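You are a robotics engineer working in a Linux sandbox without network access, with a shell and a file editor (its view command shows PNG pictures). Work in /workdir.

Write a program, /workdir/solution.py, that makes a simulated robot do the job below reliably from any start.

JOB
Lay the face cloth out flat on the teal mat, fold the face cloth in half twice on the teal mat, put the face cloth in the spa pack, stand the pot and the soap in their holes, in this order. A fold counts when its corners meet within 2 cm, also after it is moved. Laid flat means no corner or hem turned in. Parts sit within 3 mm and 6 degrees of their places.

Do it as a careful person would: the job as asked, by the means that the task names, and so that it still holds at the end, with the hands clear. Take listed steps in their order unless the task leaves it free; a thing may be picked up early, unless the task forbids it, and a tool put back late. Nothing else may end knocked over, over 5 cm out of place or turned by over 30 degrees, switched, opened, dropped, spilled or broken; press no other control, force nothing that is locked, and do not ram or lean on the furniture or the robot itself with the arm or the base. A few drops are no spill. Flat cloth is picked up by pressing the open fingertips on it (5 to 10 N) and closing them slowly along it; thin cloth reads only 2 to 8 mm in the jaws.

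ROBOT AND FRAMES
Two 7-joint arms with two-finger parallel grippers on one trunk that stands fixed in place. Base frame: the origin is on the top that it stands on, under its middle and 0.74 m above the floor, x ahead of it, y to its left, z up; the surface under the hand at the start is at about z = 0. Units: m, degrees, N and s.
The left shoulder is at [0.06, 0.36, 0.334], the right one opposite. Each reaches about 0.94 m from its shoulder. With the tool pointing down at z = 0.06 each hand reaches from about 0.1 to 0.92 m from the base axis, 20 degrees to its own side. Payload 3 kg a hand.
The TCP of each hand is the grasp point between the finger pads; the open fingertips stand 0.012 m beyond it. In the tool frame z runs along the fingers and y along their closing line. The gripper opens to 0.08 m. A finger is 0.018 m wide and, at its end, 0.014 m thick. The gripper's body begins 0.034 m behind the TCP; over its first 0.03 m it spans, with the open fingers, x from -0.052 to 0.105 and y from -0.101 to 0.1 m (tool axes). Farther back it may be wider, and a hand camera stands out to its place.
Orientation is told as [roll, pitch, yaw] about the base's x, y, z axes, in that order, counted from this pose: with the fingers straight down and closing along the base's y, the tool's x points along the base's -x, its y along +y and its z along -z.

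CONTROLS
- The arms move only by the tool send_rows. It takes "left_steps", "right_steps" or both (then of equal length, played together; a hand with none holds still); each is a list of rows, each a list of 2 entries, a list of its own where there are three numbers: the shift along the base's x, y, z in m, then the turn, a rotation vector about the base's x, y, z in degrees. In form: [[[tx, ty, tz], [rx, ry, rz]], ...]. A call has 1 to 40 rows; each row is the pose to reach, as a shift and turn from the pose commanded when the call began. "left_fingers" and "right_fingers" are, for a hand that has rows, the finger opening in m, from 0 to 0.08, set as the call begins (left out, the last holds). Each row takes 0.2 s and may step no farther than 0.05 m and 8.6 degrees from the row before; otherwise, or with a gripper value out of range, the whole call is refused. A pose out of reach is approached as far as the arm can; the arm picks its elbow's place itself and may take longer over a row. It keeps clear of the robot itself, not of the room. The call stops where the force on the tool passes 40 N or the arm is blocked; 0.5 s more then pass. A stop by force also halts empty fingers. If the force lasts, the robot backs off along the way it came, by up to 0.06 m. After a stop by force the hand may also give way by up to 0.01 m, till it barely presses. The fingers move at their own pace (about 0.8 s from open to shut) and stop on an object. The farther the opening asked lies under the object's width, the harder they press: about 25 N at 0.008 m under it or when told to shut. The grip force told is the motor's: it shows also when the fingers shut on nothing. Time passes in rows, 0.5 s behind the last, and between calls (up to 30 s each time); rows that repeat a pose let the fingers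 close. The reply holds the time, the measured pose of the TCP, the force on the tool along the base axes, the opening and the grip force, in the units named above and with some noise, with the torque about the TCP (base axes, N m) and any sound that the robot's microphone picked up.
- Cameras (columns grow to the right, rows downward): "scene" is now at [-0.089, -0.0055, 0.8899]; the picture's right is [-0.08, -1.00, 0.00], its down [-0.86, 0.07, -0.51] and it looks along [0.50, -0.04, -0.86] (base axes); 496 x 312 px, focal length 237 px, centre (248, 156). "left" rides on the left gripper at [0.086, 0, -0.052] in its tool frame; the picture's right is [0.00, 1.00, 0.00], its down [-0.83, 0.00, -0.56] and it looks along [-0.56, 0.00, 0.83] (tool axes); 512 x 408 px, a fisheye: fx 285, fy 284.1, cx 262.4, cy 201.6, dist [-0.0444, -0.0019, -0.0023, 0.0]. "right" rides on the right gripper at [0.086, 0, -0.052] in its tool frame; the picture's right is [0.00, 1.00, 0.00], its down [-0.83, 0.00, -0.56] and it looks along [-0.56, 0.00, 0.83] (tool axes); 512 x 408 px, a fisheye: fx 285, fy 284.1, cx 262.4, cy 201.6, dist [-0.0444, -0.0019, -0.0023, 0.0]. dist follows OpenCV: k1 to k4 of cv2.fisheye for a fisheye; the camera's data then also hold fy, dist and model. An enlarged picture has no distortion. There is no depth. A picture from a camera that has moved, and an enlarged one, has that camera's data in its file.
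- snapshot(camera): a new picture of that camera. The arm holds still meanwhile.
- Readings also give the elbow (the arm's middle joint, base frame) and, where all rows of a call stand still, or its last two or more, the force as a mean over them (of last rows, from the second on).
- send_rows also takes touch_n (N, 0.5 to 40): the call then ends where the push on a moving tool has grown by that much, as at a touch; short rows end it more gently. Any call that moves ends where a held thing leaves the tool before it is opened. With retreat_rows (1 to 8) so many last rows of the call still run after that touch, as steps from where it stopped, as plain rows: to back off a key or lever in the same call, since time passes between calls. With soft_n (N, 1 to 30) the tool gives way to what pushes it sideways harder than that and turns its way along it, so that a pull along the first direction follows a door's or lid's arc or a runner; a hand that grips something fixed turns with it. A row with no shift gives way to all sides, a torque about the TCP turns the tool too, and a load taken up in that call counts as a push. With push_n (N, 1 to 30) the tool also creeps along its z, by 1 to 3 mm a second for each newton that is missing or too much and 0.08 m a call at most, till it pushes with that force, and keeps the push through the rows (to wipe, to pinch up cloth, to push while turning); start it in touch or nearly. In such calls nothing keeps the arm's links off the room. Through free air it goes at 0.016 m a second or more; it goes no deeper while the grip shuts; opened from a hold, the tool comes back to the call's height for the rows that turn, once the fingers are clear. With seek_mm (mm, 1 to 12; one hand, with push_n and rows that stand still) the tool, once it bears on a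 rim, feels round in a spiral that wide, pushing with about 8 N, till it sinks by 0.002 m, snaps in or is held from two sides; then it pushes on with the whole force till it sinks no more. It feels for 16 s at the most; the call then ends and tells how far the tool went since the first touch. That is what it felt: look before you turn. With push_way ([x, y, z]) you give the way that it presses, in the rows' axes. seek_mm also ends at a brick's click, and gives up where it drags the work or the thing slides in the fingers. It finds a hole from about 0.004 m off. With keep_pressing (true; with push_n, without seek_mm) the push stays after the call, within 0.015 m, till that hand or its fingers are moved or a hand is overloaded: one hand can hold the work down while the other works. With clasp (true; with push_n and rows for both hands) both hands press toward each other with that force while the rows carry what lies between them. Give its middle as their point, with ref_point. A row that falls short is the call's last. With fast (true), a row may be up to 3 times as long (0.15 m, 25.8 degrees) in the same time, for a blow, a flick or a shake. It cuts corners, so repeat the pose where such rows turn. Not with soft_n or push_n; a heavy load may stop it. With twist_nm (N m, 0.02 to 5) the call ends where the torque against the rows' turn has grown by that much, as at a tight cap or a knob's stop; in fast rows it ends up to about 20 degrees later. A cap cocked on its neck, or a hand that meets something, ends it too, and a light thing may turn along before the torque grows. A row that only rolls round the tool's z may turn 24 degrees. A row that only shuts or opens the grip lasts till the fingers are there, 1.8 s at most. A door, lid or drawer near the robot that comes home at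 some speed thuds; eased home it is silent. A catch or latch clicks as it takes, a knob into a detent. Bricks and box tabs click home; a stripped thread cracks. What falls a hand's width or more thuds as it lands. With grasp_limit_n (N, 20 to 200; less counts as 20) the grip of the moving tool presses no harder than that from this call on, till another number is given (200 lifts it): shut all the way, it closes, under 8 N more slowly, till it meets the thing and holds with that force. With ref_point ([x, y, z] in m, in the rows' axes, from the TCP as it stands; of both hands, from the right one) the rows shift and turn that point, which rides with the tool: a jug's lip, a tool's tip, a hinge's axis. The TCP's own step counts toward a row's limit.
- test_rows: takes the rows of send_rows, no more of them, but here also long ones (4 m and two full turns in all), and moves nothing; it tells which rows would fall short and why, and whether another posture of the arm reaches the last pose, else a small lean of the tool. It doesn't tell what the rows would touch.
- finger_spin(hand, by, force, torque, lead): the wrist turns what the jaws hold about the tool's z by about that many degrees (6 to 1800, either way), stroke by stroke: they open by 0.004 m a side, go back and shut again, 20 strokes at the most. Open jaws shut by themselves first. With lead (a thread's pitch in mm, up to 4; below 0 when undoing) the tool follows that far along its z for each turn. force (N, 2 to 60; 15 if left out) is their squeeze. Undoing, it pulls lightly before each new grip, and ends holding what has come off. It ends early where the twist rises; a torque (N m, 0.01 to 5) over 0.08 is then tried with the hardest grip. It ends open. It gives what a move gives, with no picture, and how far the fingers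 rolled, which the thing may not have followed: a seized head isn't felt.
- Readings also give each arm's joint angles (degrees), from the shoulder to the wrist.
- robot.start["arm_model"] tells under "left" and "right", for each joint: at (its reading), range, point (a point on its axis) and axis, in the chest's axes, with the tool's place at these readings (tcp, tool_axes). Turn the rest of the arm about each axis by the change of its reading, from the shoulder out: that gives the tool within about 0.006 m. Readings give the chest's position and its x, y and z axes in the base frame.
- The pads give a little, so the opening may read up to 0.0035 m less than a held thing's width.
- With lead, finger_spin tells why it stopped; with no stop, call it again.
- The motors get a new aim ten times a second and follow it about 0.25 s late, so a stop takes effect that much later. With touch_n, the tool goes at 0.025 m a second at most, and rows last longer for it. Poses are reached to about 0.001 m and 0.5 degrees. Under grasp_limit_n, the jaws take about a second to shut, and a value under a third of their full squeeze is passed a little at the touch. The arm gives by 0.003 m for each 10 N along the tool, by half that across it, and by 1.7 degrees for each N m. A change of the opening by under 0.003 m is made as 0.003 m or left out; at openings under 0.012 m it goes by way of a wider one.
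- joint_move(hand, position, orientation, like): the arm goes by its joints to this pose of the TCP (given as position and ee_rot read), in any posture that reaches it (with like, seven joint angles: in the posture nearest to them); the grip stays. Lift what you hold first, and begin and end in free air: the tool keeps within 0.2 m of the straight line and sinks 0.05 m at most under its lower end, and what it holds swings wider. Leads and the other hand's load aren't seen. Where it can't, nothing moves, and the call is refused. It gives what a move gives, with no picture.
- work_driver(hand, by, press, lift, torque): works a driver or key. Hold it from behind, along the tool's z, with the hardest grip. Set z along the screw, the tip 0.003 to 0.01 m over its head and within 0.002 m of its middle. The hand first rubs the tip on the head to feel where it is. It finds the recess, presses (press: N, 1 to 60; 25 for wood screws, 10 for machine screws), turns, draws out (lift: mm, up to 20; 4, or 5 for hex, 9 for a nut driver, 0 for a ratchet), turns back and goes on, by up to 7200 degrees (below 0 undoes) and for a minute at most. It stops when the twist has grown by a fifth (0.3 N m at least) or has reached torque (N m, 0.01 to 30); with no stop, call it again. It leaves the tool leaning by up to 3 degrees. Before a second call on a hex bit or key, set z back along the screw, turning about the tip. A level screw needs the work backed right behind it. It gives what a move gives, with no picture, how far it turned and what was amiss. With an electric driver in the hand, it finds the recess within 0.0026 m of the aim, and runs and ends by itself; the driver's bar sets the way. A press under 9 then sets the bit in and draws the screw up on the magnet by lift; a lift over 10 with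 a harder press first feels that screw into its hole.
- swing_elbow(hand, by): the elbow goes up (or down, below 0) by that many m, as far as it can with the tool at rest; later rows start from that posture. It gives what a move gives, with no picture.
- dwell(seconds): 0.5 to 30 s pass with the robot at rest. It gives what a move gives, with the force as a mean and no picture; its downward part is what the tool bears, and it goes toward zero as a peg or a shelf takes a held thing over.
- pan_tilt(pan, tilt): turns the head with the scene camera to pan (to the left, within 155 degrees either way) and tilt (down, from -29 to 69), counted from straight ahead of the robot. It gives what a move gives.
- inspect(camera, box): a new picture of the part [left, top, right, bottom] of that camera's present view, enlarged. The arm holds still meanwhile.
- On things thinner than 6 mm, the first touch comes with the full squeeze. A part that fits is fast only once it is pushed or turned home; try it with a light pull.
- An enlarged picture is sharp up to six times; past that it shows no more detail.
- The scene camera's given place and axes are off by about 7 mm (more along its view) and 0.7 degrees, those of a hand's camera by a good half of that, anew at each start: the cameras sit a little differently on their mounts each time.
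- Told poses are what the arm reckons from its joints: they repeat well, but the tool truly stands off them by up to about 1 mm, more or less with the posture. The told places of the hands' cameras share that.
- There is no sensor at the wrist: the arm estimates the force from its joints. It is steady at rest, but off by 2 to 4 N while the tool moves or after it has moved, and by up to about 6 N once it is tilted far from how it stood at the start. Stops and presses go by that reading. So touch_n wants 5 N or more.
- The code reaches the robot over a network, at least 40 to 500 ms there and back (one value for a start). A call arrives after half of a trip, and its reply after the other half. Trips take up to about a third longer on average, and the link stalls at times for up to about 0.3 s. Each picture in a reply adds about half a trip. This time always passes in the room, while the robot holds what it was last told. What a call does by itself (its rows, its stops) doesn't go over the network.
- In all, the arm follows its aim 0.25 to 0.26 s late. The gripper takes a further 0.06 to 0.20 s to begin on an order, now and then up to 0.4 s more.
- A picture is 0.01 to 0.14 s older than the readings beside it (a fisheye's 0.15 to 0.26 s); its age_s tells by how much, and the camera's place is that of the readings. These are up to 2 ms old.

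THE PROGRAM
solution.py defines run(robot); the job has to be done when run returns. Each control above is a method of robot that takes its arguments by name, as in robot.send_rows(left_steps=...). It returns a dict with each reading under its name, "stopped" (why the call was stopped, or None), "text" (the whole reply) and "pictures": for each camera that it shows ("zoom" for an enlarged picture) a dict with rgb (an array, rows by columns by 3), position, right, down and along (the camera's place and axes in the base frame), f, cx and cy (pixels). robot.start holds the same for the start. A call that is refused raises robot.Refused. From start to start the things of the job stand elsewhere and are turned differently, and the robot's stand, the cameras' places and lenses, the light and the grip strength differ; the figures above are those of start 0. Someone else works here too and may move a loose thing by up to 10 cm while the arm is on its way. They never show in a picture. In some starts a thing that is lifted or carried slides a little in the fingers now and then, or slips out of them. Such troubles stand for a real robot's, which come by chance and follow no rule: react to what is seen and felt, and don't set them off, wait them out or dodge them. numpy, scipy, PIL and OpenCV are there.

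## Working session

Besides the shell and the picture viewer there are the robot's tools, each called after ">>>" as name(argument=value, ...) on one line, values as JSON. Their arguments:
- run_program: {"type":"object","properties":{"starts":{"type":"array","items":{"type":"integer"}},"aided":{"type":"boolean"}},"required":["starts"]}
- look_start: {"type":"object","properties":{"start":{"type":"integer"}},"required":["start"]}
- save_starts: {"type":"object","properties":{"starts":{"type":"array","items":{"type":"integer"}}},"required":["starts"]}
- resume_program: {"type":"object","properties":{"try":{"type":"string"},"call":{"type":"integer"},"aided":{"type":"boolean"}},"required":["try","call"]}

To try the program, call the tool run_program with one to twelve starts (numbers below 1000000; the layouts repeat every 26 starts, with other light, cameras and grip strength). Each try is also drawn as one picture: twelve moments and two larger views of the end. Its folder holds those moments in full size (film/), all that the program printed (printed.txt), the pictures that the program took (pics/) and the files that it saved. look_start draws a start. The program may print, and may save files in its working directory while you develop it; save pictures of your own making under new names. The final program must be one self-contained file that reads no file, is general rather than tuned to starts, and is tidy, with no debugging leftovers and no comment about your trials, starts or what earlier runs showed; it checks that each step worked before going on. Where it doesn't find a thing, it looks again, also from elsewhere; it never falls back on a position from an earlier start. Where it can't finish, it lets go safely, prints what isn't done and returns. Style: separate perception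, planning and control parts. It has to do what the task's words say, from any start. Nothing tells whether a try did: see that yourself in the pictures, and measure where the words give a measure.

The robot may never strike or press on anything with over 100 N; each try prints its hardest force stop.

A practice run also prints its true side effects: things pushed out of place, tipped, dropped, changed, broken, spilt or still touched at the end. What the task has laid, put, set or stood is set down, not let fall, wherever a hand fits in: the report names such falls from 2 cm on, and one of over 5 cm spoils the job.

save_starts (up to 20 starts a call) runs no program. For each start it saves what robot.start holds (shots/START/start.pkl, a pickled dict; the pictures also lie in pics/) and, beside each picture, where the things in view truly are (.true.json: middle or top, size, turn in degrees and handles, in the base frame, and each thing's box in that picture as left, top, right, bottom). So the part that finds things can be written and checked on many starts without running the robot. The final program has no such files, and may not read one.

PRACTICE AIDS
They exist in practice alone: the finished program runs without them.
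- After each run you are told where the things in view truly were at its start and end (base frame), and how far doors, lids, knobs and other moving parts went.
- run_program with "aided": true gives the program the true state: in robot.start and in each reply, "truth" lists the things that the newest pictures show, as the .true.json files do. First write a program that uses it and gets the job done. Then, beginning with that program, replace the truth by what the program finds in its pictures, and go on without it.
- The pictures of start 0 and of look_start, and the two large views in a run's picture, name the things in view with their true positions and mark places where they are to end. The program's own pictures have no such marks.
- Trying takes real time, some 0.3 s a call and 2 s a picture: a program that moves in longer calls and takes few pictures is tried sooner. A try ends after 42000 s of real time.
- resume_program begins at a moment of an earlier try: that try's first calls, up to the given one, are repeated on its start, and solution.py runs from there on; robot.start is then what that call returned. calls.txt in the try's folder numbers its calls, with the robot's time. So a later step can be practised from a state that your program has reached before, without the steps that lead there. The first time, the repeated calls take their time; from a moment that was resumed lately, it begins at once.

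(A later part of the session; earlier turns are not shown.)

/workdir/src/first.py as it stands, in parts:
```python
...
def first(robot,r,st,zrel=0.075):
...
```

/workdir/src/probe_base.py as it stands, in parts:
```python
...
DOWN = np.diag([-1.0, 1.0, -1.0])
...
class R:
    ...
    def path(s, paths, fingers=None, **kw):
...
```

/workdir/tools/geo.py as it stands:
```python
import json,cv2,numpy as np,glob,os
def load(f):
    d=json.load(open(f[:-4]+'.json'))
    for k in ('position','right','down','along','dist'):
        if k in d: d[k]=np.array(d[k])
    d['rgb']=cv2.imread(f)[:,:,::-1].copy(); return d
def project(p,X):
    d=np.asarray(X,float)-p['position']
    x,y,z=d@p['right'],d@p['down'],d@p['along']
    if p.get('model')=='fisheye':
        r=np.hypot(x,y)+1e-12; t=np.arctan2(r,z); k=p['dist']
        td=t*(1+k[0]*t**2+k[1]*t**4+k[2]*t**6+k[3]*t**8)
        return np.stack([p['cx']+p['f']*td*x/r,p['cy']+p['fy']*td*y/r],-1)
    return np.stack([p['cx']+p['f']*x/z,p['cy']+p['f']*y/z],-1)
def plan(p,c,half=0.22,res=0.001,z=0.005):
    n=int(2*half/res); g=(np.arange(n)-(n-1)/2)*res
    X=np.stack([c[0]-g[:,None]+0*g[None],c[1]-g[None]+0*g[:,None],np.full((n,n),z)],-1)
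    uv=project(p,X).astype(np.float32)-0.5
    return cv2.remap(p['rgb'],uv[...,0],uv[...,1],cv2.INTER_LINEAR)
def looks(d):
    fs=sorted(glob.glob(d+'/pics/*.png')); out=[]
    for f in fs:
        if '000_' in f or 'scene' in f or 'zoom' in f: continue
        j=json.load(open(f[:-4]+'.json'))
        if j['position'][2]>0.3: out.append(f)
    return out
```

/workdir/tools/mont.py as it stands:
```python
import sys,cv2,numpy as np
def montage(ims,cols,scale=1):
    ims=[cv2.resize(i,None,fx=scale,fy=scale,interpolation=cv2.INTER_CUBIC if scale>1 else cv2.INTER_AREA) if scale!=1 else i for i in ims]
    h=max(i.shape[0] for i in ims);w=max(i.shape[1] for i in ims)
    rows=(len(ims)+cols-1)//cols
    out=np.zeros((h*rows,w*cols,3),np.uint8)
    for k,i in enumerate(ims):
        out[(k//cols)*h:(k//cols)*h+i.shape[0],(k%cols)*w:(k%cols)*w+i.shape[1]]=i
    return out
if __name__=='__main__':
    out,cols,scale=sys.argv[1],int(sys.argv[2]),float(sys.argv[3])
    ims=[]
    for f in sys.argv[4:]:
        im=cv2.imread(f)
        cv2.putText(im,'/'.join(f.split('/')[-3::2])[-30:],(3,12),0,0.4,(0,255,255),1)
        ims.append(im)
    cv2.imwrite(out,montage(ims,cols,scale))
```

```bash
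mkdir -p /workdir/src/parts; cd /workdir/src/parts; cat > a_head.py <<'E'
"""Lay the face cloth flat, fold it twice, put it in the spa pack, then stand the pot and the soap in it."""
import itertools
from dataclasses import dataclass, field, replace
from functools import cached_property

import cv2
import numpy as np
from scipy.ndimage import binary_fill_holes, gaussian_filter1d, map_coordinates
from scipy.optimize import least_squares
from scipy.spatial.transform import Rotation

# Sizes of the things, in metres. The first of two lengths runs along the thing's heading.
MAT = 0.39
CLOTH = 0.30
LAYER = 0.006
TRAY, TRAY_RIM = (0.19, 0.21), 0.04
PACK, PACK_RIM = (0.29, 0.216), 0.035
BAY = (-0.038, 0.0)
INSERT_TOP, HOLE_FLOOR = 0.022, 0.008

HANDS = ('left', 'right')
SHOULDER = {'left': np.array([0.06, 0.36]), 'right': np.array([0.06, -0.36])}
WORKSPACE = ((0.12, 0.74), (-0.62, 0.72))


class Setback(Exception):
    """A step did not come off."""


# ======================================================================================
# Plane geometry
# ======================================================================================

def unit(degrees):
    return np.array([np.cos(np.radians(degrees)), np.sin(np.radians(degrees))])


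def heading(vector):
    return float(np.degrees(np.arctan2(vector[1], vector[0])))


def length(vector):
    return float(np.linalg.norm(vector))


def direction(vector):
    return np.asarray(vector, float) / max(length(vector), 1e-9)


def left_of(vector):
    return np.array([-vector[1], vector[0]])


def nearest_turn(angle, target, period=360):
    """The angle, changed by whole periods to lie nearest to the target."""
    return target + (angle - target + period / 2) % period - period / 2


def raised(points, z):
    points = np.asarray(points, float)
    return np.concatenate([points, np.broadcast_to(z, points.shape[:-1])[..., None]], -1)


@dataclass(frozen=True)
class Frame:
    """Where a thing stands on the table and how it is turned."""
    centre: np.ndarray
    yaw: float = 0.0

    @property
    def axes(self):
        return np.array([unit(self.yaw), unit(self.yaw + 90)])

    def world(self, local):
        return self.centre + np.asarray(local, float) @ self.axes

    def local(self, world):
        return (np.asarray(world, float) - self.centre) @ self.axes.T


def box_corners(size):
    return np.array([(1, 1), (-1, 1), (-1, -1), (1, -1)]) * np.asarray(size) / 2


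def box_outline(size, at=(0, 0), margin=0.003, step=0.003):
    """Points along the sides of a rectangle, and their outward normals."""
    points, normals = [], []
    corners = box_corners(size) + at
    for a, b in zip(corners, np.roll(corners, -1, 0)):
        along = np.arange(margin, length(b - a) - margin + 1e-9, step)
        points += [a + direction(b - a) * s for s in along]
        normals += [-left_of(direction(b - a))] * len(along)
    return np.array(points), np.array(normals)


def round_outline(diameter, at=(0, 0)):
    normals = np.array([unit(angle) for angle in range(0, 360, 6)])
    return normals * diameter / 2 + at, normals


def enclosing_box(points):
    """The smallest rectangle round the points, as a frame along its longer side, and its size."""
    centre, size, angle = cv2.minAreaRect(np.asarray(points, np.float32) * 1000)
    if size[0] < size[1]:
        size, angle = size[::-1], angle + 90
    return Frame(np.array(centre) / 1000, angle), np.array(size) / 1000


@dataclass(frozen=True)
class Part:
    """A thing that is to stand in a hole of the pack."""
    name: str
    colour: str
    size: tuple
    height: float
    hole: tuple
    hole_size: tuple

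    @property
    def is_round(self):
        return self.size[0] == self.size[1]

    def outline(self):
        return round_outline(self.size[0]) if self.is_round else box_outline(self.size, step=0.002)

    def hole_outline(self):
        if self.is_round:
            return round_outline(self.hole_size[0], self.hole)
        return box_outline(self.hole_size, self.hole, step=0.002)


POT = Part('pot', 'blue', (0.035, 0.035), 0.032, (0.103, -0.0505), (0.039, 0.039))
SOAP = Part('soap', 'yellow', (0.033, 0.085), 0.027, (0.103, 0.036), (0.037, 0.089))

E
cat > b_see.py <<'E'

# ======================================================================================
# Perception
# ======================================================================================

@dataclass
class Camera:
    """What has been learnt about a camera: its colour cast and its shift and turn on its mount."""
    cast: np.ndarray = None
    mount: np.ndarray = field(default_factory=lambda: np.zeros(6))


class Grid:
    """A level raster over the table; columns run along x and rows along y."""

    def __init__(self, xs, ys, cell):
        self.cell = cell
        self.xy = np.stack(np.meshgrid(np.arange(*xs, cell), np.arange(*ys, cell)), -1)

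    @classmethod
    def around(cls, centre, half, cell):
        return cls(centre[0] + np.array([-half, half]), centre[1] + np.array([-half, half]), cell)

    def world(self, pixels):
        return self.xy[0, 0] + np.asarray(pixels, float) * self.cell

    def blobs(self, mask, least_area):
        """The outlines (counter-clockwise) and areas of the mask's patches, the largest first."""
        contours = cv2.findContours(mask.astype(np.uint8), cv2.RETR_EXTERNAL, cv2.CHAIN_APPROX_NONE)[0]
        found = [(self.world(c[::-1, 0]), cv2.contourArea(c) * self.cell ** 2) for c in contours]
        return sorted((blob for blob in found if blob[1] >= least_area), key=lambda blob: -blob[1])


TABLE = Grid(*WORKSPACE, 0.002)


class View:
    """One picture, with the means to look up what it shows at points of the base frame."""

    def __init__(self, picture, camera, wrist=None):
        self.picture, self.camera, self.wrist = picture, camera, wrist
        self.rgb = np.asarray(picture['rgb'], np.float32)
        if camera.cast is None:
            camera.cast = self.colour_cast()

    def pose(self, mount=None):
        """The camera's place and its axes (as rows), put right for how it sits on its mount."""
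        mount = self.camera.mount if mount is None else mount
        place = np.array(self.picture['position'], float)
        axes = np.array([self.picture[name] for name in ('right', 'down', 'along')], float)
        if self.wrist is None:
            return place, axes
        return place + self.wrist.apply(mount[:3]), Rotation.from_rotvec(self.wrist.apply(mount[3:])).apply(axes)

    @property
    def place(self):
        return self.pose()[0]

    def project(self, points):
        place, axes = self.pose()
        x, y, z = np.moveaxis((points - place) @ axes.T, -1, 0)
        lens = self.picture
        if lens.get('model') == 'fisheye':
            radius = np.hypot(x, y) + 1e-12
            angle = np.arctan2(radius, z)
            scale = angle * (1 + sum(k * angle ** (2 * i + 2) for i, k in enumerate(lens['dist']))) / radius
        else:
            scale = 1 / np.maximum(z, 1e-6)
        return np.stack([lens['cx'] + lens['f'] * x * scale, lens['cy'] + lens.get('fy', lens['f']) * y * scale], -1)

    def sees(self, points):
        """Which points lie in the picture and clear of the hand's own fingers."""
        pixels = self.project(points)
        seen = ((pixels > 2) & (pixels < np.array(self.rgb.shape[1::-1]) - 2)).all(-1)
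        if self.wrist is not None:
            rays = (points - self.place) @ self.wrist.as_matrix()
            seen &= rays[..., 0] < -1.15 * rays[..., 2]
            if self.picture.get('model') == 'fisheye':
                seen &= np.linalg.norm(pixels - (self.picture['cx'], self.picture['cy']), axis=-1) < 270
        return seen

    def sample(self, image, points):
        pixels = self.project(points) - 0.5
        return map_coordinates(image, [pixels[..., 1], pixels[..., 0]], order=1, mode='nearest')

    @cached_property
    def logs(self):
        return np.log(cv2.GaussianBlur(self.rgb, (0, 0), 0.7) + 8)

    def colour_cast(self):
        """The tint of the grey table top."""
        points = raised(TABLE.xy[::4, ::4].reshape(-1, 2), 0)
        points = points[self.sees(points)]
        logs = np.stack([self.sample(self.logs[..., i], points) for i in range(3)], -1)
        tints = (logs[:, [0, 2]] - logs[:, [1]])[(logs[:, 1] > np.log(70)) & (logs.max(1) < np.log(255))]
        cast = np.zeros(2)
        for radius in (0.2, 0.12, 0.06):
            near = tints[np.linalg.norm(tints - cast, axis=1) < radius]
            cast = np.median(near, 0) if len(near) else cast
        return cast

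    @cached_property
    def light(self):
        return self.logs.mean(-1)

    @cached_property
    def red(self):
        return self.logs[..., 0] - self.logs[..., 1] - self.camera.cast[0]

    @cached_property
    def blue(self):
        return self.logs[..., 2] - self.logs[..., 1] - self.camera.cast[1]

    def shows(self, colour, points):
        """Which points show the given colour."""
        red, blue = self.sample(self.red, points), self.sample(self.blue, points)
        tests = {
            'pink': lambda: (red > 0.14) & (blue > -0.12),
            'teal': lambda: (red < -0.16) & (blue > -0.08),
            'green': lambda: (red < -0.04) & (blue < -0.13),
            'yellow': lambda: (red > 0.05) & (blue < -0.4),
            'blue': lambda: (blue > 0.15) & (blue + red > 0.05),
            'grey': lambda: np.hypot(red, blue) < 0.1,
        }
        return tests[colour]()

    def mask(self, colour, grid, z):
        points = raised(grid.xy, z)
        return self.shows(colour, points) & self.sees(points)

    def steps(self, image, points, normals, reach):
        """How far along each level normal the image falls off most steeply, and by how much."""
        offsets = np.linspace(-reach, reach, 41)
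        profiles = self.sample(image, points[:, None] + offsets[None, :, None] * raised(normals, 0)[:, None])
        pixel = np.median(np.linalg.norm(points - self.place, axis=1)) / self.picture['f']
        spread = max(0.8 * pixel / (offsets[1] - offsets[0]), 1.0)
        fall = -gaussian_filter1d(profiles, spread, axis=1, order=1, mode='nearest')
        rows, best = np.arange(len(points)), fall[:, 1:-1].argmax(1) + 1
        before, peak, after = fall[rows, best - 1], fall[rows, best], fall[rows, best + 1]
        fraction = np.clip(0.5 * (before - after) / np.minimum(before - 2 * peak + after, -1e-9), -1, 1)
        strength = np.where((peak >= before) & (peak >= after), peak * spread * 2.5, 0)
        return offsets[best] + fraction * (offsets[1] - offsets[0]), strength


def tidy(mask, opening=3, closing=3):
    mask = cv2.morphologyEx(mask.astype(np.uint8), cv2.MORPH_OPEN, np.ones((opening, opening), np.uint8))
    return cv2.morphologyEx(mask, cv2.MORPH_CLOSE, np.ones((closing, closing), np.uint8))


# ---- the mat, and the hand cameras by it ----

def find_mat(view):
    for outline, area in TABLE.blobs(tidy(view.mask('teal', TABLE, 0), 5), 0.5 * MAT ** 2):
        frame, size = enclosing_box(outline)
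        if np.abs(size - MAT).max() < 0.04:
            return Frame(frame.centre, nearest_turn(frame.yaw, 0, 90))
    return None


def mat_edge_rays(view, mat, reach):
    """Rays to the mat's edge in the camera's axes, and the edge's normals in the mat's axes."""
    local, normals = box_outline((MAT, MAT), margin=0.012, step=0.006)
    points, outward = raised(mat.world(local), 0), normals @ mat.axes
    offsets, strength = view.steps(-view.logs[..., 0], points, outward, reach)
    points = points + raised(outward * offsets[:, None], 0)
    aside = raised(outward * 0.005, 0)
    good = (strength > 0.15) & view.sees(points + aside) & view.shows('teal', points - aside)
    good &= view.shows('grey', points + aside)
    place, axes = view.pose()
    return (points[good] - place) @ axes.T, normals[good]


def calibrate(views, mat):
    """Fit the mat's place and the cameras' seats to the mat's edges; the cameras are updated."""
    cameras = list({id(view.camera): view.camera for view in views}.values())
    slots = [3 + 6 * [id(camera) for camera in cameras].index(id(view.camera)) for view in views]
    doubt = np.tile([0.004] * 3 + [0.007] * 3, len(cameras))
    state = np.concatenate([mat.centre, [np.radians(mat.yaw)], *[camera.mount for camera in cameras]])
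    for reach in (0.02, 0.006, 0.003):
        edges = [mat_edge_rays(view, mat, reach) for view in views]

        def misfit(state):
            frame, misses = Frame(state[:2], np.degrees(state[2])), []
            for view, slot, (rays, normals) in zip(views, slots, edges):
                place, axes = view.pose(state[slot:slot + 6])
                rays = rays @ axes
                hits = place[:2] - rays[:, :2] * place[2] / rays[:, 2:]
                misses.append(((frame.local(hits) * normals).sum(1) - MAT / 2) / 0.0006)
            return np.concatenate(misses + [state[3:] / doubt])

        state = least_squares(misfit, state, loss='soft_l1' if reach > 0.01 else 'cauchy', x_scale=0.005).x
        mat = Frame(state[:2], np.degrees(state[2]))
        for view, slot in zip(views, slots):
            view.camera.mount = state[slot:slot + 6]
    misses = misfit(state)[:-len(doubt)]
    return mat if np.sum(np.abs(misses) < 2) > 40 * len(views) else None


# ---- rigid things ----

@dataclass
class Edge:
    """The outline of a block or a hole between two heights; its image is high inside and low outside."""
    outline: tuple
    low: float
    high: float
    image: callable
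    hollow: bool = False

    def offsets(self, view, frame, reach):
        """Where the edge is seen, its normals in the frame's axes, and which of its points were found."""
        local, normals = self.outline
        points, outward = frame.world(local), normals @ frame.axes
        wall_shows = (((view.place[:2] - points) * outward).sum(1) > 0) != self.hollow
        points = raised(points, np.where(wall_shows, self.low, self.high))
        offsets, strength = view.steps(self.image(view), points, outward, reach)
        found = strength > max(0.08, 0.3 * np.percentile(strength, 75))
        return points + raised(outward * offsets[:, None], 0), found


def fit_frame(view, frame, edges, reaches, turn=True):
    """Move the frame till the edges match the picture; gives it and the share of the edges that fit."""
    local = np.concatenate([edge.outline[0] for edge in edges])
    normals = np.concatenate([edge.outline[1] for edge in edges])
    for reach in reaches:
        points, found = map(np.concatenate, zip(*[edge.offsets(view, frame, reach) for edge in edges]))
        if found.sum() < 12:
            return frame, 0.0

        def misfit(change):
            moved = Frame(frame.centre + change[:2], frame.yaw + turn * change[2] * 1000)
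            misses = ((moved.local(points[found, :2]) - local[found]) * normals[found]).sum(1) - change[3]
            return np.append(misses, [0.01 * change[2], 0.3 * change[3]])

        fit = least_squares(misfit, np.zeros(4), loss='cauchy', f_scale=reach / 5, x_scale=0.001)
        frame = Frame(frame.centre + fit.x[:2], frame.yaw + turn * fit.x[2] * 1000)
    return frame, float(np.sum(np.abs(fit.fun[:-2]) < 0.0012) / len(local))


def match_rim(grid, image, size, yaws):
    """The frame in which a rectangle's outline covers the highest mean of the image, and that mean."""
    half = int(length(size) / 2 / grid.cell) + 2
    image = np.pad(image.astype(np.float32), half)
    outline = box_outline(size, margin=0.012, step=grid.cell)[0]
    best = (None, -np.inf)
    for yaw in yaws:
        stencil = np.zeros((2 * half + 1,) * 2, np.float32)
        columns, rows = np.rint(Frame(np.zeros(2), yaw).world(outline) / grid.cell + half).astype(int).T
        stencil[rows, columns] = 1
        _, score, _, spot = cv2.minMaxLoc(cv2.matchTemplate(image, stencil / stencil.sum(), cv2.TM_CCORR))
        if score > best[1]:
            best = (Frame(grid.world(spot), float(yaw)), score)
    return best


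def find_tray(view, near):
    """The tray by its bright rim, headed to the left."""
    grid = Grid.around(near, 0.24, 0.002)
    points = raised(grid.xy, TRAY_RIM - 0.001)
    light = cv2.GaussianBlur(view.sample(view.light, points), (0, 0), 0.8)
    ridge = np.minimum(cv2.morphologyEx(light, cv2.MORPH_TOPHAT, np.ones((7, 7), np.uint8)), 0.2) * view.sees(points)
    frame, score = match_rim(grid, ridge, np.array(TRAY) - 0.004, np.arange(0, 180, 1.5))
    return frame if score > 0.07 else None


def find_pack(view):
    """The pack by its green walls, headed towards its end with the holes."""
    green = view.mask('green', TABLE, PACK_RIM - 0.004).astype(np.float32)
    frame, score = match_rim(TABLE, cv2.GaussianBlur(green, (0, 0), 1.5), np.array(PACK) - 0.008, range(0, 180, 3))
    if score < 0.3:
        return None
    end = np.array([(x, y) for x in (0.075, 0.128) for y in np.linspace(-0.08, 0.08, 17)])
    teal = [view.shows('teal', raised(frame.world(end * sign), INSERT_TOP)).mean() for sign in (1, -1)]
    return Frame(frame.centre, frame.yaw + 180 * (teal[1] > teal[0])) if max(teal) > 0.25 else None


def hole_edge(part):
    return Edge(part.hole_outline(), HOLE_FLOOR, INSERT_TOP, lambda view: view.light, hollow=True)


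def fit_pack(view, pack):
    """The pack's frame from a picture taken above it."""
    rim = Edge(box_outline(PACK, margin=0.01), 0, PACK_RIM, lambda view: -view.blue)
    pack, share = fit_frame(view, pack, [rim], (0.012, 0.005, 0.003))
    return pack if share > 0.4 else None


def fit_hole(view, pack, part):
    """The pack's frame, put right so that the part's hole lies where a close picture shows it."""
    pack, share = fit_frame(view, pack, [hole_edge(part)], (0.007, 0.003, 0.002), turn=not part.is_round)
    return pack if share > 0.6 else None


def part_blob(view, part, z, grid=TABLE):
    """The outline of the patch that has the part's colour and about its size."""
    mask = cv2.morphologyEx(view.mask(part.colour, grid, z).astype(np.uint8), cv2.MORPH_CLOSE, np.ones((5, 5)))
    area = part.size[0] * part.size[1]
    blobs = [outline for outline, size in grid.blobs(mask, 0.12 * area) if size < 3 * area]
    return blobs[0] if blobs else None


def fit_part(view, part, base):
    """The frame of the part if it stands upright on that height, and the share of its outline that fits."""
    blob = part_blob(view, part, base + part.height)
    if blob is None:
        return None, 0.0
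    frame = enclosing_box(blob)[0]
    if part.is_round:
        edge = Edge(part.outline(), base + part.height - 0.01, base + part.height, lambda v: v.blue - v.light)
    else:
        edge = Edge(part.outline(), base, base + part.height, lambda v: -v.blue)
    return fit_frame(view, Frame(frame.centre, frame.yaw - 90), [edge], (0.008, 0.004, 0.002), turn=not part.is_round)

E
cd /workdir; cat > tools/off.py <<'E'
"""Offline helpers: load the program's parts and saved pictures."""
import sys,glob,json,os,types,numpy as np,cv2
sys.path.insert(0,'/workdir/tools')
from geo import load
from mont import montage
from scipy.spatial.transform import Rotation as Rot
M=types.ModuleType('M'); sys.modules['M']=M
exec(compile(''.join(open(f).read() for f in sorted(glob.glob('/workdir/src/parts/[a-y]_*.py'))),'main','exec'),M.__dict__)
CAM=np.array([[0,1,0],[-0.829,0,-0.559],[-0.559,0,0.829]]); DOWN=np.diag([-1.,1,-1])
def view(f,cams):
    p=load(f); kind=f[:-4].split('_')[-1]
    if kind in('scene','zoom'): return M.View(p,cams['scene'])
    T=np.array([p['right'],p['down'],p['along']]).T@CAM
    return M.View(p,cams[kind],Rot.from_matrix(T@DOWN))
def cams(): return {k:M.Camera() for k in('scene','left','right')}
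def truth(s,n,k='centre'):
    return next((t for t in json.load(open(f'/workdir/shots/{s%26}/pics/000_scene.true.json'))['things'] if t['name']==n and k in t),None)
def plan(v,c,half,res,z):
    n=int(2*half/res); g=(np.arange(n)-(n-1)/2)*res
    X=np.stack([c[0]-g[:,None]+0*g[None],c[1]-g[None]+0*g[:,None],np.full((n,n),z)],-1)
    uv=v.project(X).astype(np.float32)-0.5
    im=cv2.remap(np.asarray(v.picture['rgb'],np.uint8),uv[...,0],uv[...,1],cv2.INTER_CUBIC)[:,:,::-1].copy()
    return im,(lambda p:(int(round((c[1]-p[1])/res+(n-1)/2)),int(round((c[0]-p[0])/res+(n-1)/2))))
E
cat > /tmp/t1.py <<'E'
import sys; sys.path.insert(0,'/workdir/tools')
from off import *
import time,pickle
np.set_printoptions(precision=1,suppress=True,linewidth=200)
out={}
for s in [0,1,2,3,4,5,6,7,8,9,10,12]:
    d=f'/workdir/runs/019_start{s}/pics/'; C=cams(); t0=time.time()
    sc=view(d+'000_scene.png',C); mat=M.find_mat(sc); tm=np.array(truth(s,'teal mat','top')['top'][:2])
    L=sorted(glob.glob(d+'*_left.png'))[1:]; R=sorted(glob.glob(d+'*_right.png'))[1:]
    V=[view(f,C) for f in [L[1],L[0],L[2],R[1],R[0],R[2]]]
    if mat is None: print(s,'no mat'); mat=M.Frame(tm+0.005,1)
    m2=M.calibrate(V,mat); t1=time.time()-t0
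    print(s,'coarse',(mat.centre-tm)*1000,round(mat.yaw,1),'fine',(m2.centre-tm)*1000,round(m2.yaw,2),'L',C['left'].mount*1000,'R',C['right'].mount*1000,'cast',C['left'].cast*100,C['right'].cast*100,C['scene'].cast*100,'%.1fs'%t1)
    out[s]={k:(c.cast,c.mount) for k,c in C.items()}
    tr=truth(s,'face cloth tray'); t0=time.time(); f=M.find_tray(view(R[3],C),np.array(truth(s,'face cloth')['centre'][:2])+0.01)
    if tr and f: print('   tray',(f.centre-tr['centre'][:2])*1000,f.yaw-tr['yaw'],'%.1fs'%(time.time()-t0))
    else: print('   tray',f)
    P=truth(s,'spa pack'); t0=time.time(); f=M.find_pack(sc); e=lambda f:f and ((f.centre-P['centre'][:2])*1000,round(M.nearest_turn(f.yaw-P['yaw'],0),1))
    v=view(L[3],C); g=M.find_pack(v); h=g and M.fit_pack(v,g)
    print('   pack',e(f),e(g),e(h),'%.1fs'%(time.time()-t0))
    for part,ff in((M.POT,L[4]),(M.SOAP,L[5])):
        k=M.fit_hole(view(ff,C),h,part); print('    hole',k and (h.local(k.world(part.hole))*1000,round(k.yaw-h.yaw,1)),end='')
    print()
    for part,n,fs in((M.POT,'night cream pot',L[6:9]),(M.SOAP,'boxed soap',L[13:16])):
        t=truth(s,n); b=M.part_blob(sc,part,part.height*0.7); print('   ',part.name,'scene',b is not None and (b.mean(0)-t['centre'][:2])*1000,end=' ')
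        for ff in fs:
            f,sh=M.fit_part(view(ff,C),part,0); print('|',f and (f.centre-t['centre'][:2])*1000,f and not part.is_round and round(M.nearest_turn(f.yaw-t['yaw'],0,180),1),round(sh,2),end='')
        print()
pickle.dump(out,open('/tmp/cal19.pkl','wb'))
E
python3 /tmp/t1.py
```

```text
0 coarse [20.  5.] 0.0 fine [ 0.1 -0.2] -0.3 L [-3.1 -1.3 -0.7 -5.3 -1.4 -5.3] R [ 1.2  1.3 -5.3 -5.1  0.6 -7.7] cast [-0.9 -4.6] [-1.6 -3.5] [-0.6 -4.8] 0.6s
   tray [0. 1.] 0.5 0.4s
   pack (array([7., 4.]), np.float64(-1.0)) (array([1., 2.]), np.float64(-1.0)) (array([ 1.6, -2.9]), np.float64(-0.6)) 1.1s
    hole (array([107.2, -48.9]), np.float64(0.0))    hole (array([105.5,  39.3]), np.float64(0.5))
    pot scene [19.6  7.5] | [ 0.2 -0.3] False 1.0| [0.8 0.6] False 1.0| [0.5 1.4] False 1.0
    soap scene [7.6 4. ] | [ -0.4 -32.4] 89.7 0.0| [ 2.  -5.1] 0.2 0.59| [-0.6  4.8] -0.3 0.7
1 coarse [-7.  3.] 0.0 fine [-1.1  0.8] 0.29 L [-6.2 -0.2  3.1 -1.3 -0.3 10.2] R [ 0.6  0.2 -0.7 -2.  -4.1  6.4] cast [  3.4 -11.8] [ 2. -8.] [  4.4 -12.7] 0.5s
   tray Frame(centre=array([ 0.3, -0.3]), yaw=99.0)
   pack (array([-17.,  -3.]), np.float64(-3.0)) (array([-1.,  1.]), np.float64(0.0)) (array([ 0.1, -1.3]), np.float64(0.2)) 0.9s
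    hole (array([104.4, -50.4]), np.float64(0.0))    hole (array([105. ,  36.1]), np.float64(-0.1))
    pot scene [-5.6  1.9] | [-2.3  0.6] False 1.0| [0.3 0.4] False 1.0| [1.3 9.9] False 0.47
    soap scene [-39.  -18.4] | [-1.4 -0.1] 0.8 0.76| [-1.6  0.1] -0.8 0.96| [-20.5  -9. ] 0.2 0.68
2 coarse [-6. 16.] 0.0 fine [1.  0.3] 0.39 L [ 0.2  0.3  4.7  9.4 -7.1 14.3] R [ 1.6  2.8 -3.7 -1.6  2.2  5.6] cast [ 3.9 -9.2] [  7.8 -11.1] [  6.6 -10.6] 0.6s
   tray [3. 1.] 0.5 0.4s
   pack (array([-13.,   5.]), np.float64(0.0)) (array([ 1., -1.]), np.float64(0.0)) (array([-0. , -0.3]), np.float64(0.7)) 1.1s
    hole (array([103.8, -53.7]), np.float64(0.0))    hole (array([103.8,  33.1]), np.float64(-0.1))
    pot scene [-2.6 12.4] | [-1.6 -0.5] False 1.0| [-0.4  0.7] False 1.0| [-2.5  1.9] False 1.0
    soap scene [-34.2 -10.6] | [-34.9   0.1] 88.8 0.17| [-1.5 -0.1] -0.3 1.0| [-79.1 -61.7] 0.7 0.0
3 coarse [-12.   2.] 0.0 fine [ 0.1 -0.4] 0.07 L [ 2.1 -0.7 -4.3  0.8 -0.8 -0.4] R [ 2.6  5.4  2.9 -2.3 -0.5 -2.4] cast [ 1.9 -3.4] [1.9 0.7] [ 4.1 -4.9] 0.5s
   tray [2. 0.] 0.0 0.4s
   pack (array([-25.,  -3.]), np.float64(0.0)) (array([-1.,  1.]), np.float64(0.0)) (array([-2.6, -2.4]), np.float64(0.4)) 0.8s
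    hole (array([105.6, -54. ]), np.float64(0.0))    hole (array([105.7,  33.4]), np.float64(0.0))
    pot scene [-10.1   3.6] | [-0.7  0.1] False 1.0| [-0.3  0.4] False 1.0| [-0.2  0.9] False 1.0
    soap scene [-46.6 -16.2] | [15.5  8.5] 1.3 0.52| [-1.1  0.4] 0.1 1.0| [-19.3  -7.7] 0.4 0.62
4 coarse [-5.9  1.6] -0.4 fine [0.7 0.9] 0.13 L [ 2.7  1.4 -3.3  1.7 -7.6  2.3] R [ 2.6  3.1 -6.9 -2.  -0.7  5. ] cast [ 1.6 -6.4] [ 4.4 -5.3] [ 4.9 -6.8] 0.5s
   tray [0. 2.] 0.5 0.3s
   pack (array([-16.,  -3.]), np.float64(-2.0)) (array([0., 1.]), np.float64(1.0)) (array([ 1., -2.]), np.float64(-0.2)) 0.8s
    hole (array([105.7, -49.4]), np.float64(0.0))    hole (array([106.4,  37.8]), np.float64(-0.0))
    pot scene [-0.5  7.3] | [-0.2  1.6] False 1.0| [1.5 2.4] False 1.0| [1.5 3.4] False 1.0
    soap scene [-21.8  -3.7] | [-21.1   0.2] 0.5 0.47| [-1.9  1.3] -0.5 0.94| [-71.3  -2.1] 0.2 0.21
5 coarse [-9.8  1. ] 0.7 fine [ 0.3 -0.7] -0.05 L [ 1.2  2.1 -5.3  2.4 -8.2 -3.1] R [ -5.2  -0.8   7.5  -4.1 -10.4   5.2] cast [  1.6 -10.2] [-1.  -7.4] [  9.  -11.7] 0.4s
   tray [1. 1.] 0.5 0.3s
   pack (array([-21.,  -5.]), np.float64(0.0)) (array([ 1., -1.]), np.float64(0.0)) (array([ 2. , -0.4]), np.float64(0.1)) 0.6s
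    hole (array([102.5, -53.4]), np.float64(0.0))    hole (array([102.9,  33.4]), np.float64(-0.2))
    pot scene [-8.7  1.5] | [0.6 0.7] False 1.0| [0.8 0.5] False 1.0| [-0.   0.4] False 1.0
    soap scene [-19.8  -3.8] | [-4.6 18. ] -0.2 0.47| [ 6.8 28.8] 89.8 0.16| [-12.5  53.5] -0.4 0.34
6 coarse [ 4. 21.] 0.0 fine [-0.3 -0.3] -0.05 L [-0.8  1.6 -3.6  0.4  2.4 -0.8] R [-1.8 -1.4  1.9 -5.1  8.6 -5.1] cast [ 3.  -7.3] [-0.9 -4.8] [ 5.3 -7.6] 0.4s
   tray [1. 1.] -0.5 0.3s
   pack (array([-7., 15.]), np.float64(1.0)) (array([1., 1.]), np.float64(1.0)) (array([ 1.6, -2.9]), np.float64(0.1)) 0.8s
    hole (array([106.1, -50. ]), np.float64(0.0))    hole (array([105.8,  37.8]), np.float64(-0.1))
    pot scene [ 0.2 22.1] | [-0.4  0.2] False 1.0| [0.2 0.3] False 1.0| [-3.8  9.9] False 0.43
    soap scene [-5.6 15.5] | [ 14.2 -24.3] 89.8 0.16| [-0.1  0.2] -0.3 1.0| [-27.7  20.5] 0.4 0.53
7 coarse [11.4 -0.7] 0.7 fine [ 0.4 -0.7] 0.15 L [-0.4  2.3  3.8 -3.1 -0.7  3.3] R [ 3.3  3.   6.7 -3.3  1.   3.5] cast [ 3.3 -7.6] [ 4.4 -9. ] [-2.5 -2. ] 0.4s
   tray [0. 1.] 0.0 0.3s
   pack (array([ -6., -11.]), np.float64(2.0)) (array([0., 1.]), np.float64(-1.0)) (array([ 2.6, -2.8]), np.float64(-0.1)) 0.8s
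    hole (array([104.9, -49. ]), np.float64(0.0))    hole (array([105.1,  38.1]), np.float64(0.1))
    pot scene [7.4 1.5] | [-1.  -0.7] False 1.0| [-0.7  0.1] False 1.0| [-0.   0.5] False 1.0
    soap scene [-32.  -16.3] | [56.8 -5.8] 89.4 0.12| [-0.6  0. ] -0.7 1.0| [-19.   -7.4] 0.0 0.63
8 coarse [ 9.9 -4.9] 0.7 fine [0.3 0.9] -0.01 L [-7.5  1.8  6.2  2.8 -5.3 -1.5] R [ 2.  -0.1 -4.4 -8.   8.1 -3. ] cast [  4.1 -10.9] [-0.4 -7.3] [  5.1 -12.5] 0.5s
   tray [-2.  3.] 1.0 0.3s
   pack (array([-9., -9.]), np.float64(-1.0)) (array([-1.,  1.]), np.float64(-1.0)) (array([-0.7, -0.6]), np.float64(-0.1)) 0.5s
    hole (array([104. , -50.6]), np.float64(0.0))    hole (array([105.,  36.]), np.float64(-0.0))
    pot scene [ 5.8 -2.9] | [-2.1  0.2] False 1.0| [1.5 1.7] False 1.0| [1.2 3.4] False 1.0
    soap scene [-21.    9.3] | [-24.4  17.5] -89.7 0.17| [-36.2   9.6] -89.6 0.28| [-22.   34.4] 0.3 0.43
9 coarse [6. 5.] 0.0 fine [ 0.8 -1.3] -0.19 L [-2.1  1.   3.6 -0.5 -1.9  3.3] R [-3.8 -3.8  7.8  3.6 -9.9 -3.2] cast [ 2.4 -9.5] [-5.4 -0.8] [ 0.6 -3.7] 0.4s
   tray [3. 2.] -0.5 0.2s
   pack None (array([ 1., -0.]), np.float64(0.0)) (array([-1.6, -4.6]), np.float64(-0.1)) 0.5s
    hole (array([106.3, -54.2]), np.float64(0.0))    hole (array([106.8,  32.9]), np.float64(-0.0))
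    pot scene [4.5 7.5] | [-0.1 -1.6] False 1.0| [ 0.2 -0.6] False 1.0| [ 1.1 -0. ] False 1.0
    soap scene [-18.3 -11. ] | [-13.9 -26.1] 89.8 0.16| [-14.5 -23.6] 89.4 0.16| [-117.7 -108.3] 0.5 0.0
10 coarse [12. -8.] 0.0 fine [0.3 0.3] 0.04 L [ 0.2  3.5  4.3 -2.5 -4.6  4.2] R [ 4.3 -0.6 -1.7 -5.   2.2  1. ] cast [-1.1 -4. ] [-0.9 -3.3] [-1.9 -0.5] 0.3s
   tray Frame(centre=array([ 0.3, -0.3]), yaw=54.0)
   pack (array([ 2., -9.]), np.float64(1.0)) (array([2., 1.]), np.float64(1.0)) (array([ 3.1, -3.4]), np.float64(0.1)) 0.5s
    hole (array([106.1, -49.5]), np.float64(0.0))    hole (array([107.2,  41.4]), np.float64(-0.2))
    pot scene [13.2 -2.7] | [-2.2 -0.3] False 1.0| [1.  1.5] False 1.0| [0.4 3. ] False 1.0
    soap scene [ -4.9 -29.8] | [-22.1 -25.7] 89.3 0.0| [-1.9 -9.3] -0.5 0.56| [ 9.8 19.7] -0.6 0.67
12 coarse [-21.   0.] 0.0 fine [-0.   0.6] -0.17 L [-0.3 -0.3  0.5  6.2 -0.1 -5.9] R [-0.   3.  -0.3  2.9 -1.9  0.3] cast [-6.  -1.6] [-3.2 -3.5] [-2.6 -1.1] 0.3s
   tray [1. 1.] 0.0 0.2s
   pack (array([-35., -15.]), np.float64(2.0)) (array([1., 1.]), np.float64(-1.0)) (array([-1. , -2.1]), np.float64(-0.1)) 0.5s
    hole (array([106.3, -53.2]), np.float64(0.0))    hole (array([105.7,  34.2]), np.float64(-0.0))
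    pot scene [-100.6 -540.1] | [-0.4  0.1] False 1.0| [-0.3  0.7] False 1.0| [-0.4  1.2] False 1.0
    soap scene [-25.2 -12.8] | [ 26.3 -16.7] -89.8 0.0| [0.2 0.7] -0.7 1.0| [-17.4   8. ] -0.0 0.56
```

```bash
cd /workdir; cat > /tmp/t2.py <<'E'
import sys; sys.path.insert(0,'/workdir/tools')
from off import *
import pickle
cal=pickle.load(open('/tmp/cal19.pkl','rb')); ims=[]
for s in [0,5,9,10]:
    C={k:M.Camera(*v) for k,v in cal[s].items()}
    L=sorted(glob.glob(f'/workdir/runs/019_start{s}/pics/*_left.png'))[1:]
    P=truth(s,'spa pack'); F=M.Frame(np.array(P['centre'][:2]),P['yaw'])
    im,px=plan(view(L[3],C),F.centre,0.18,0.001,0.035)
    for c in F.world(M.box_corners(M.PACK)): cv2.circle(im,px(c),2,(0,0,255),-1)
    ims.append(im)
    t=truth(s,'boxed soap')
    for f in L[14:17]:
        im,px=plan(view(f,C),t['centre'],0.06,0.000333,0.027); ims.append(im)
    t=truth(s,'night cream pot')
    im,px=plan(view(L[8],C),t['centre'],0.04,0.000222,0.032); ims.append(im)
cv2.imwrite('/workdir/view/m.png',montage(ims,5))
E
python3 /tmp/t2.py
```

```text
(no output)
```

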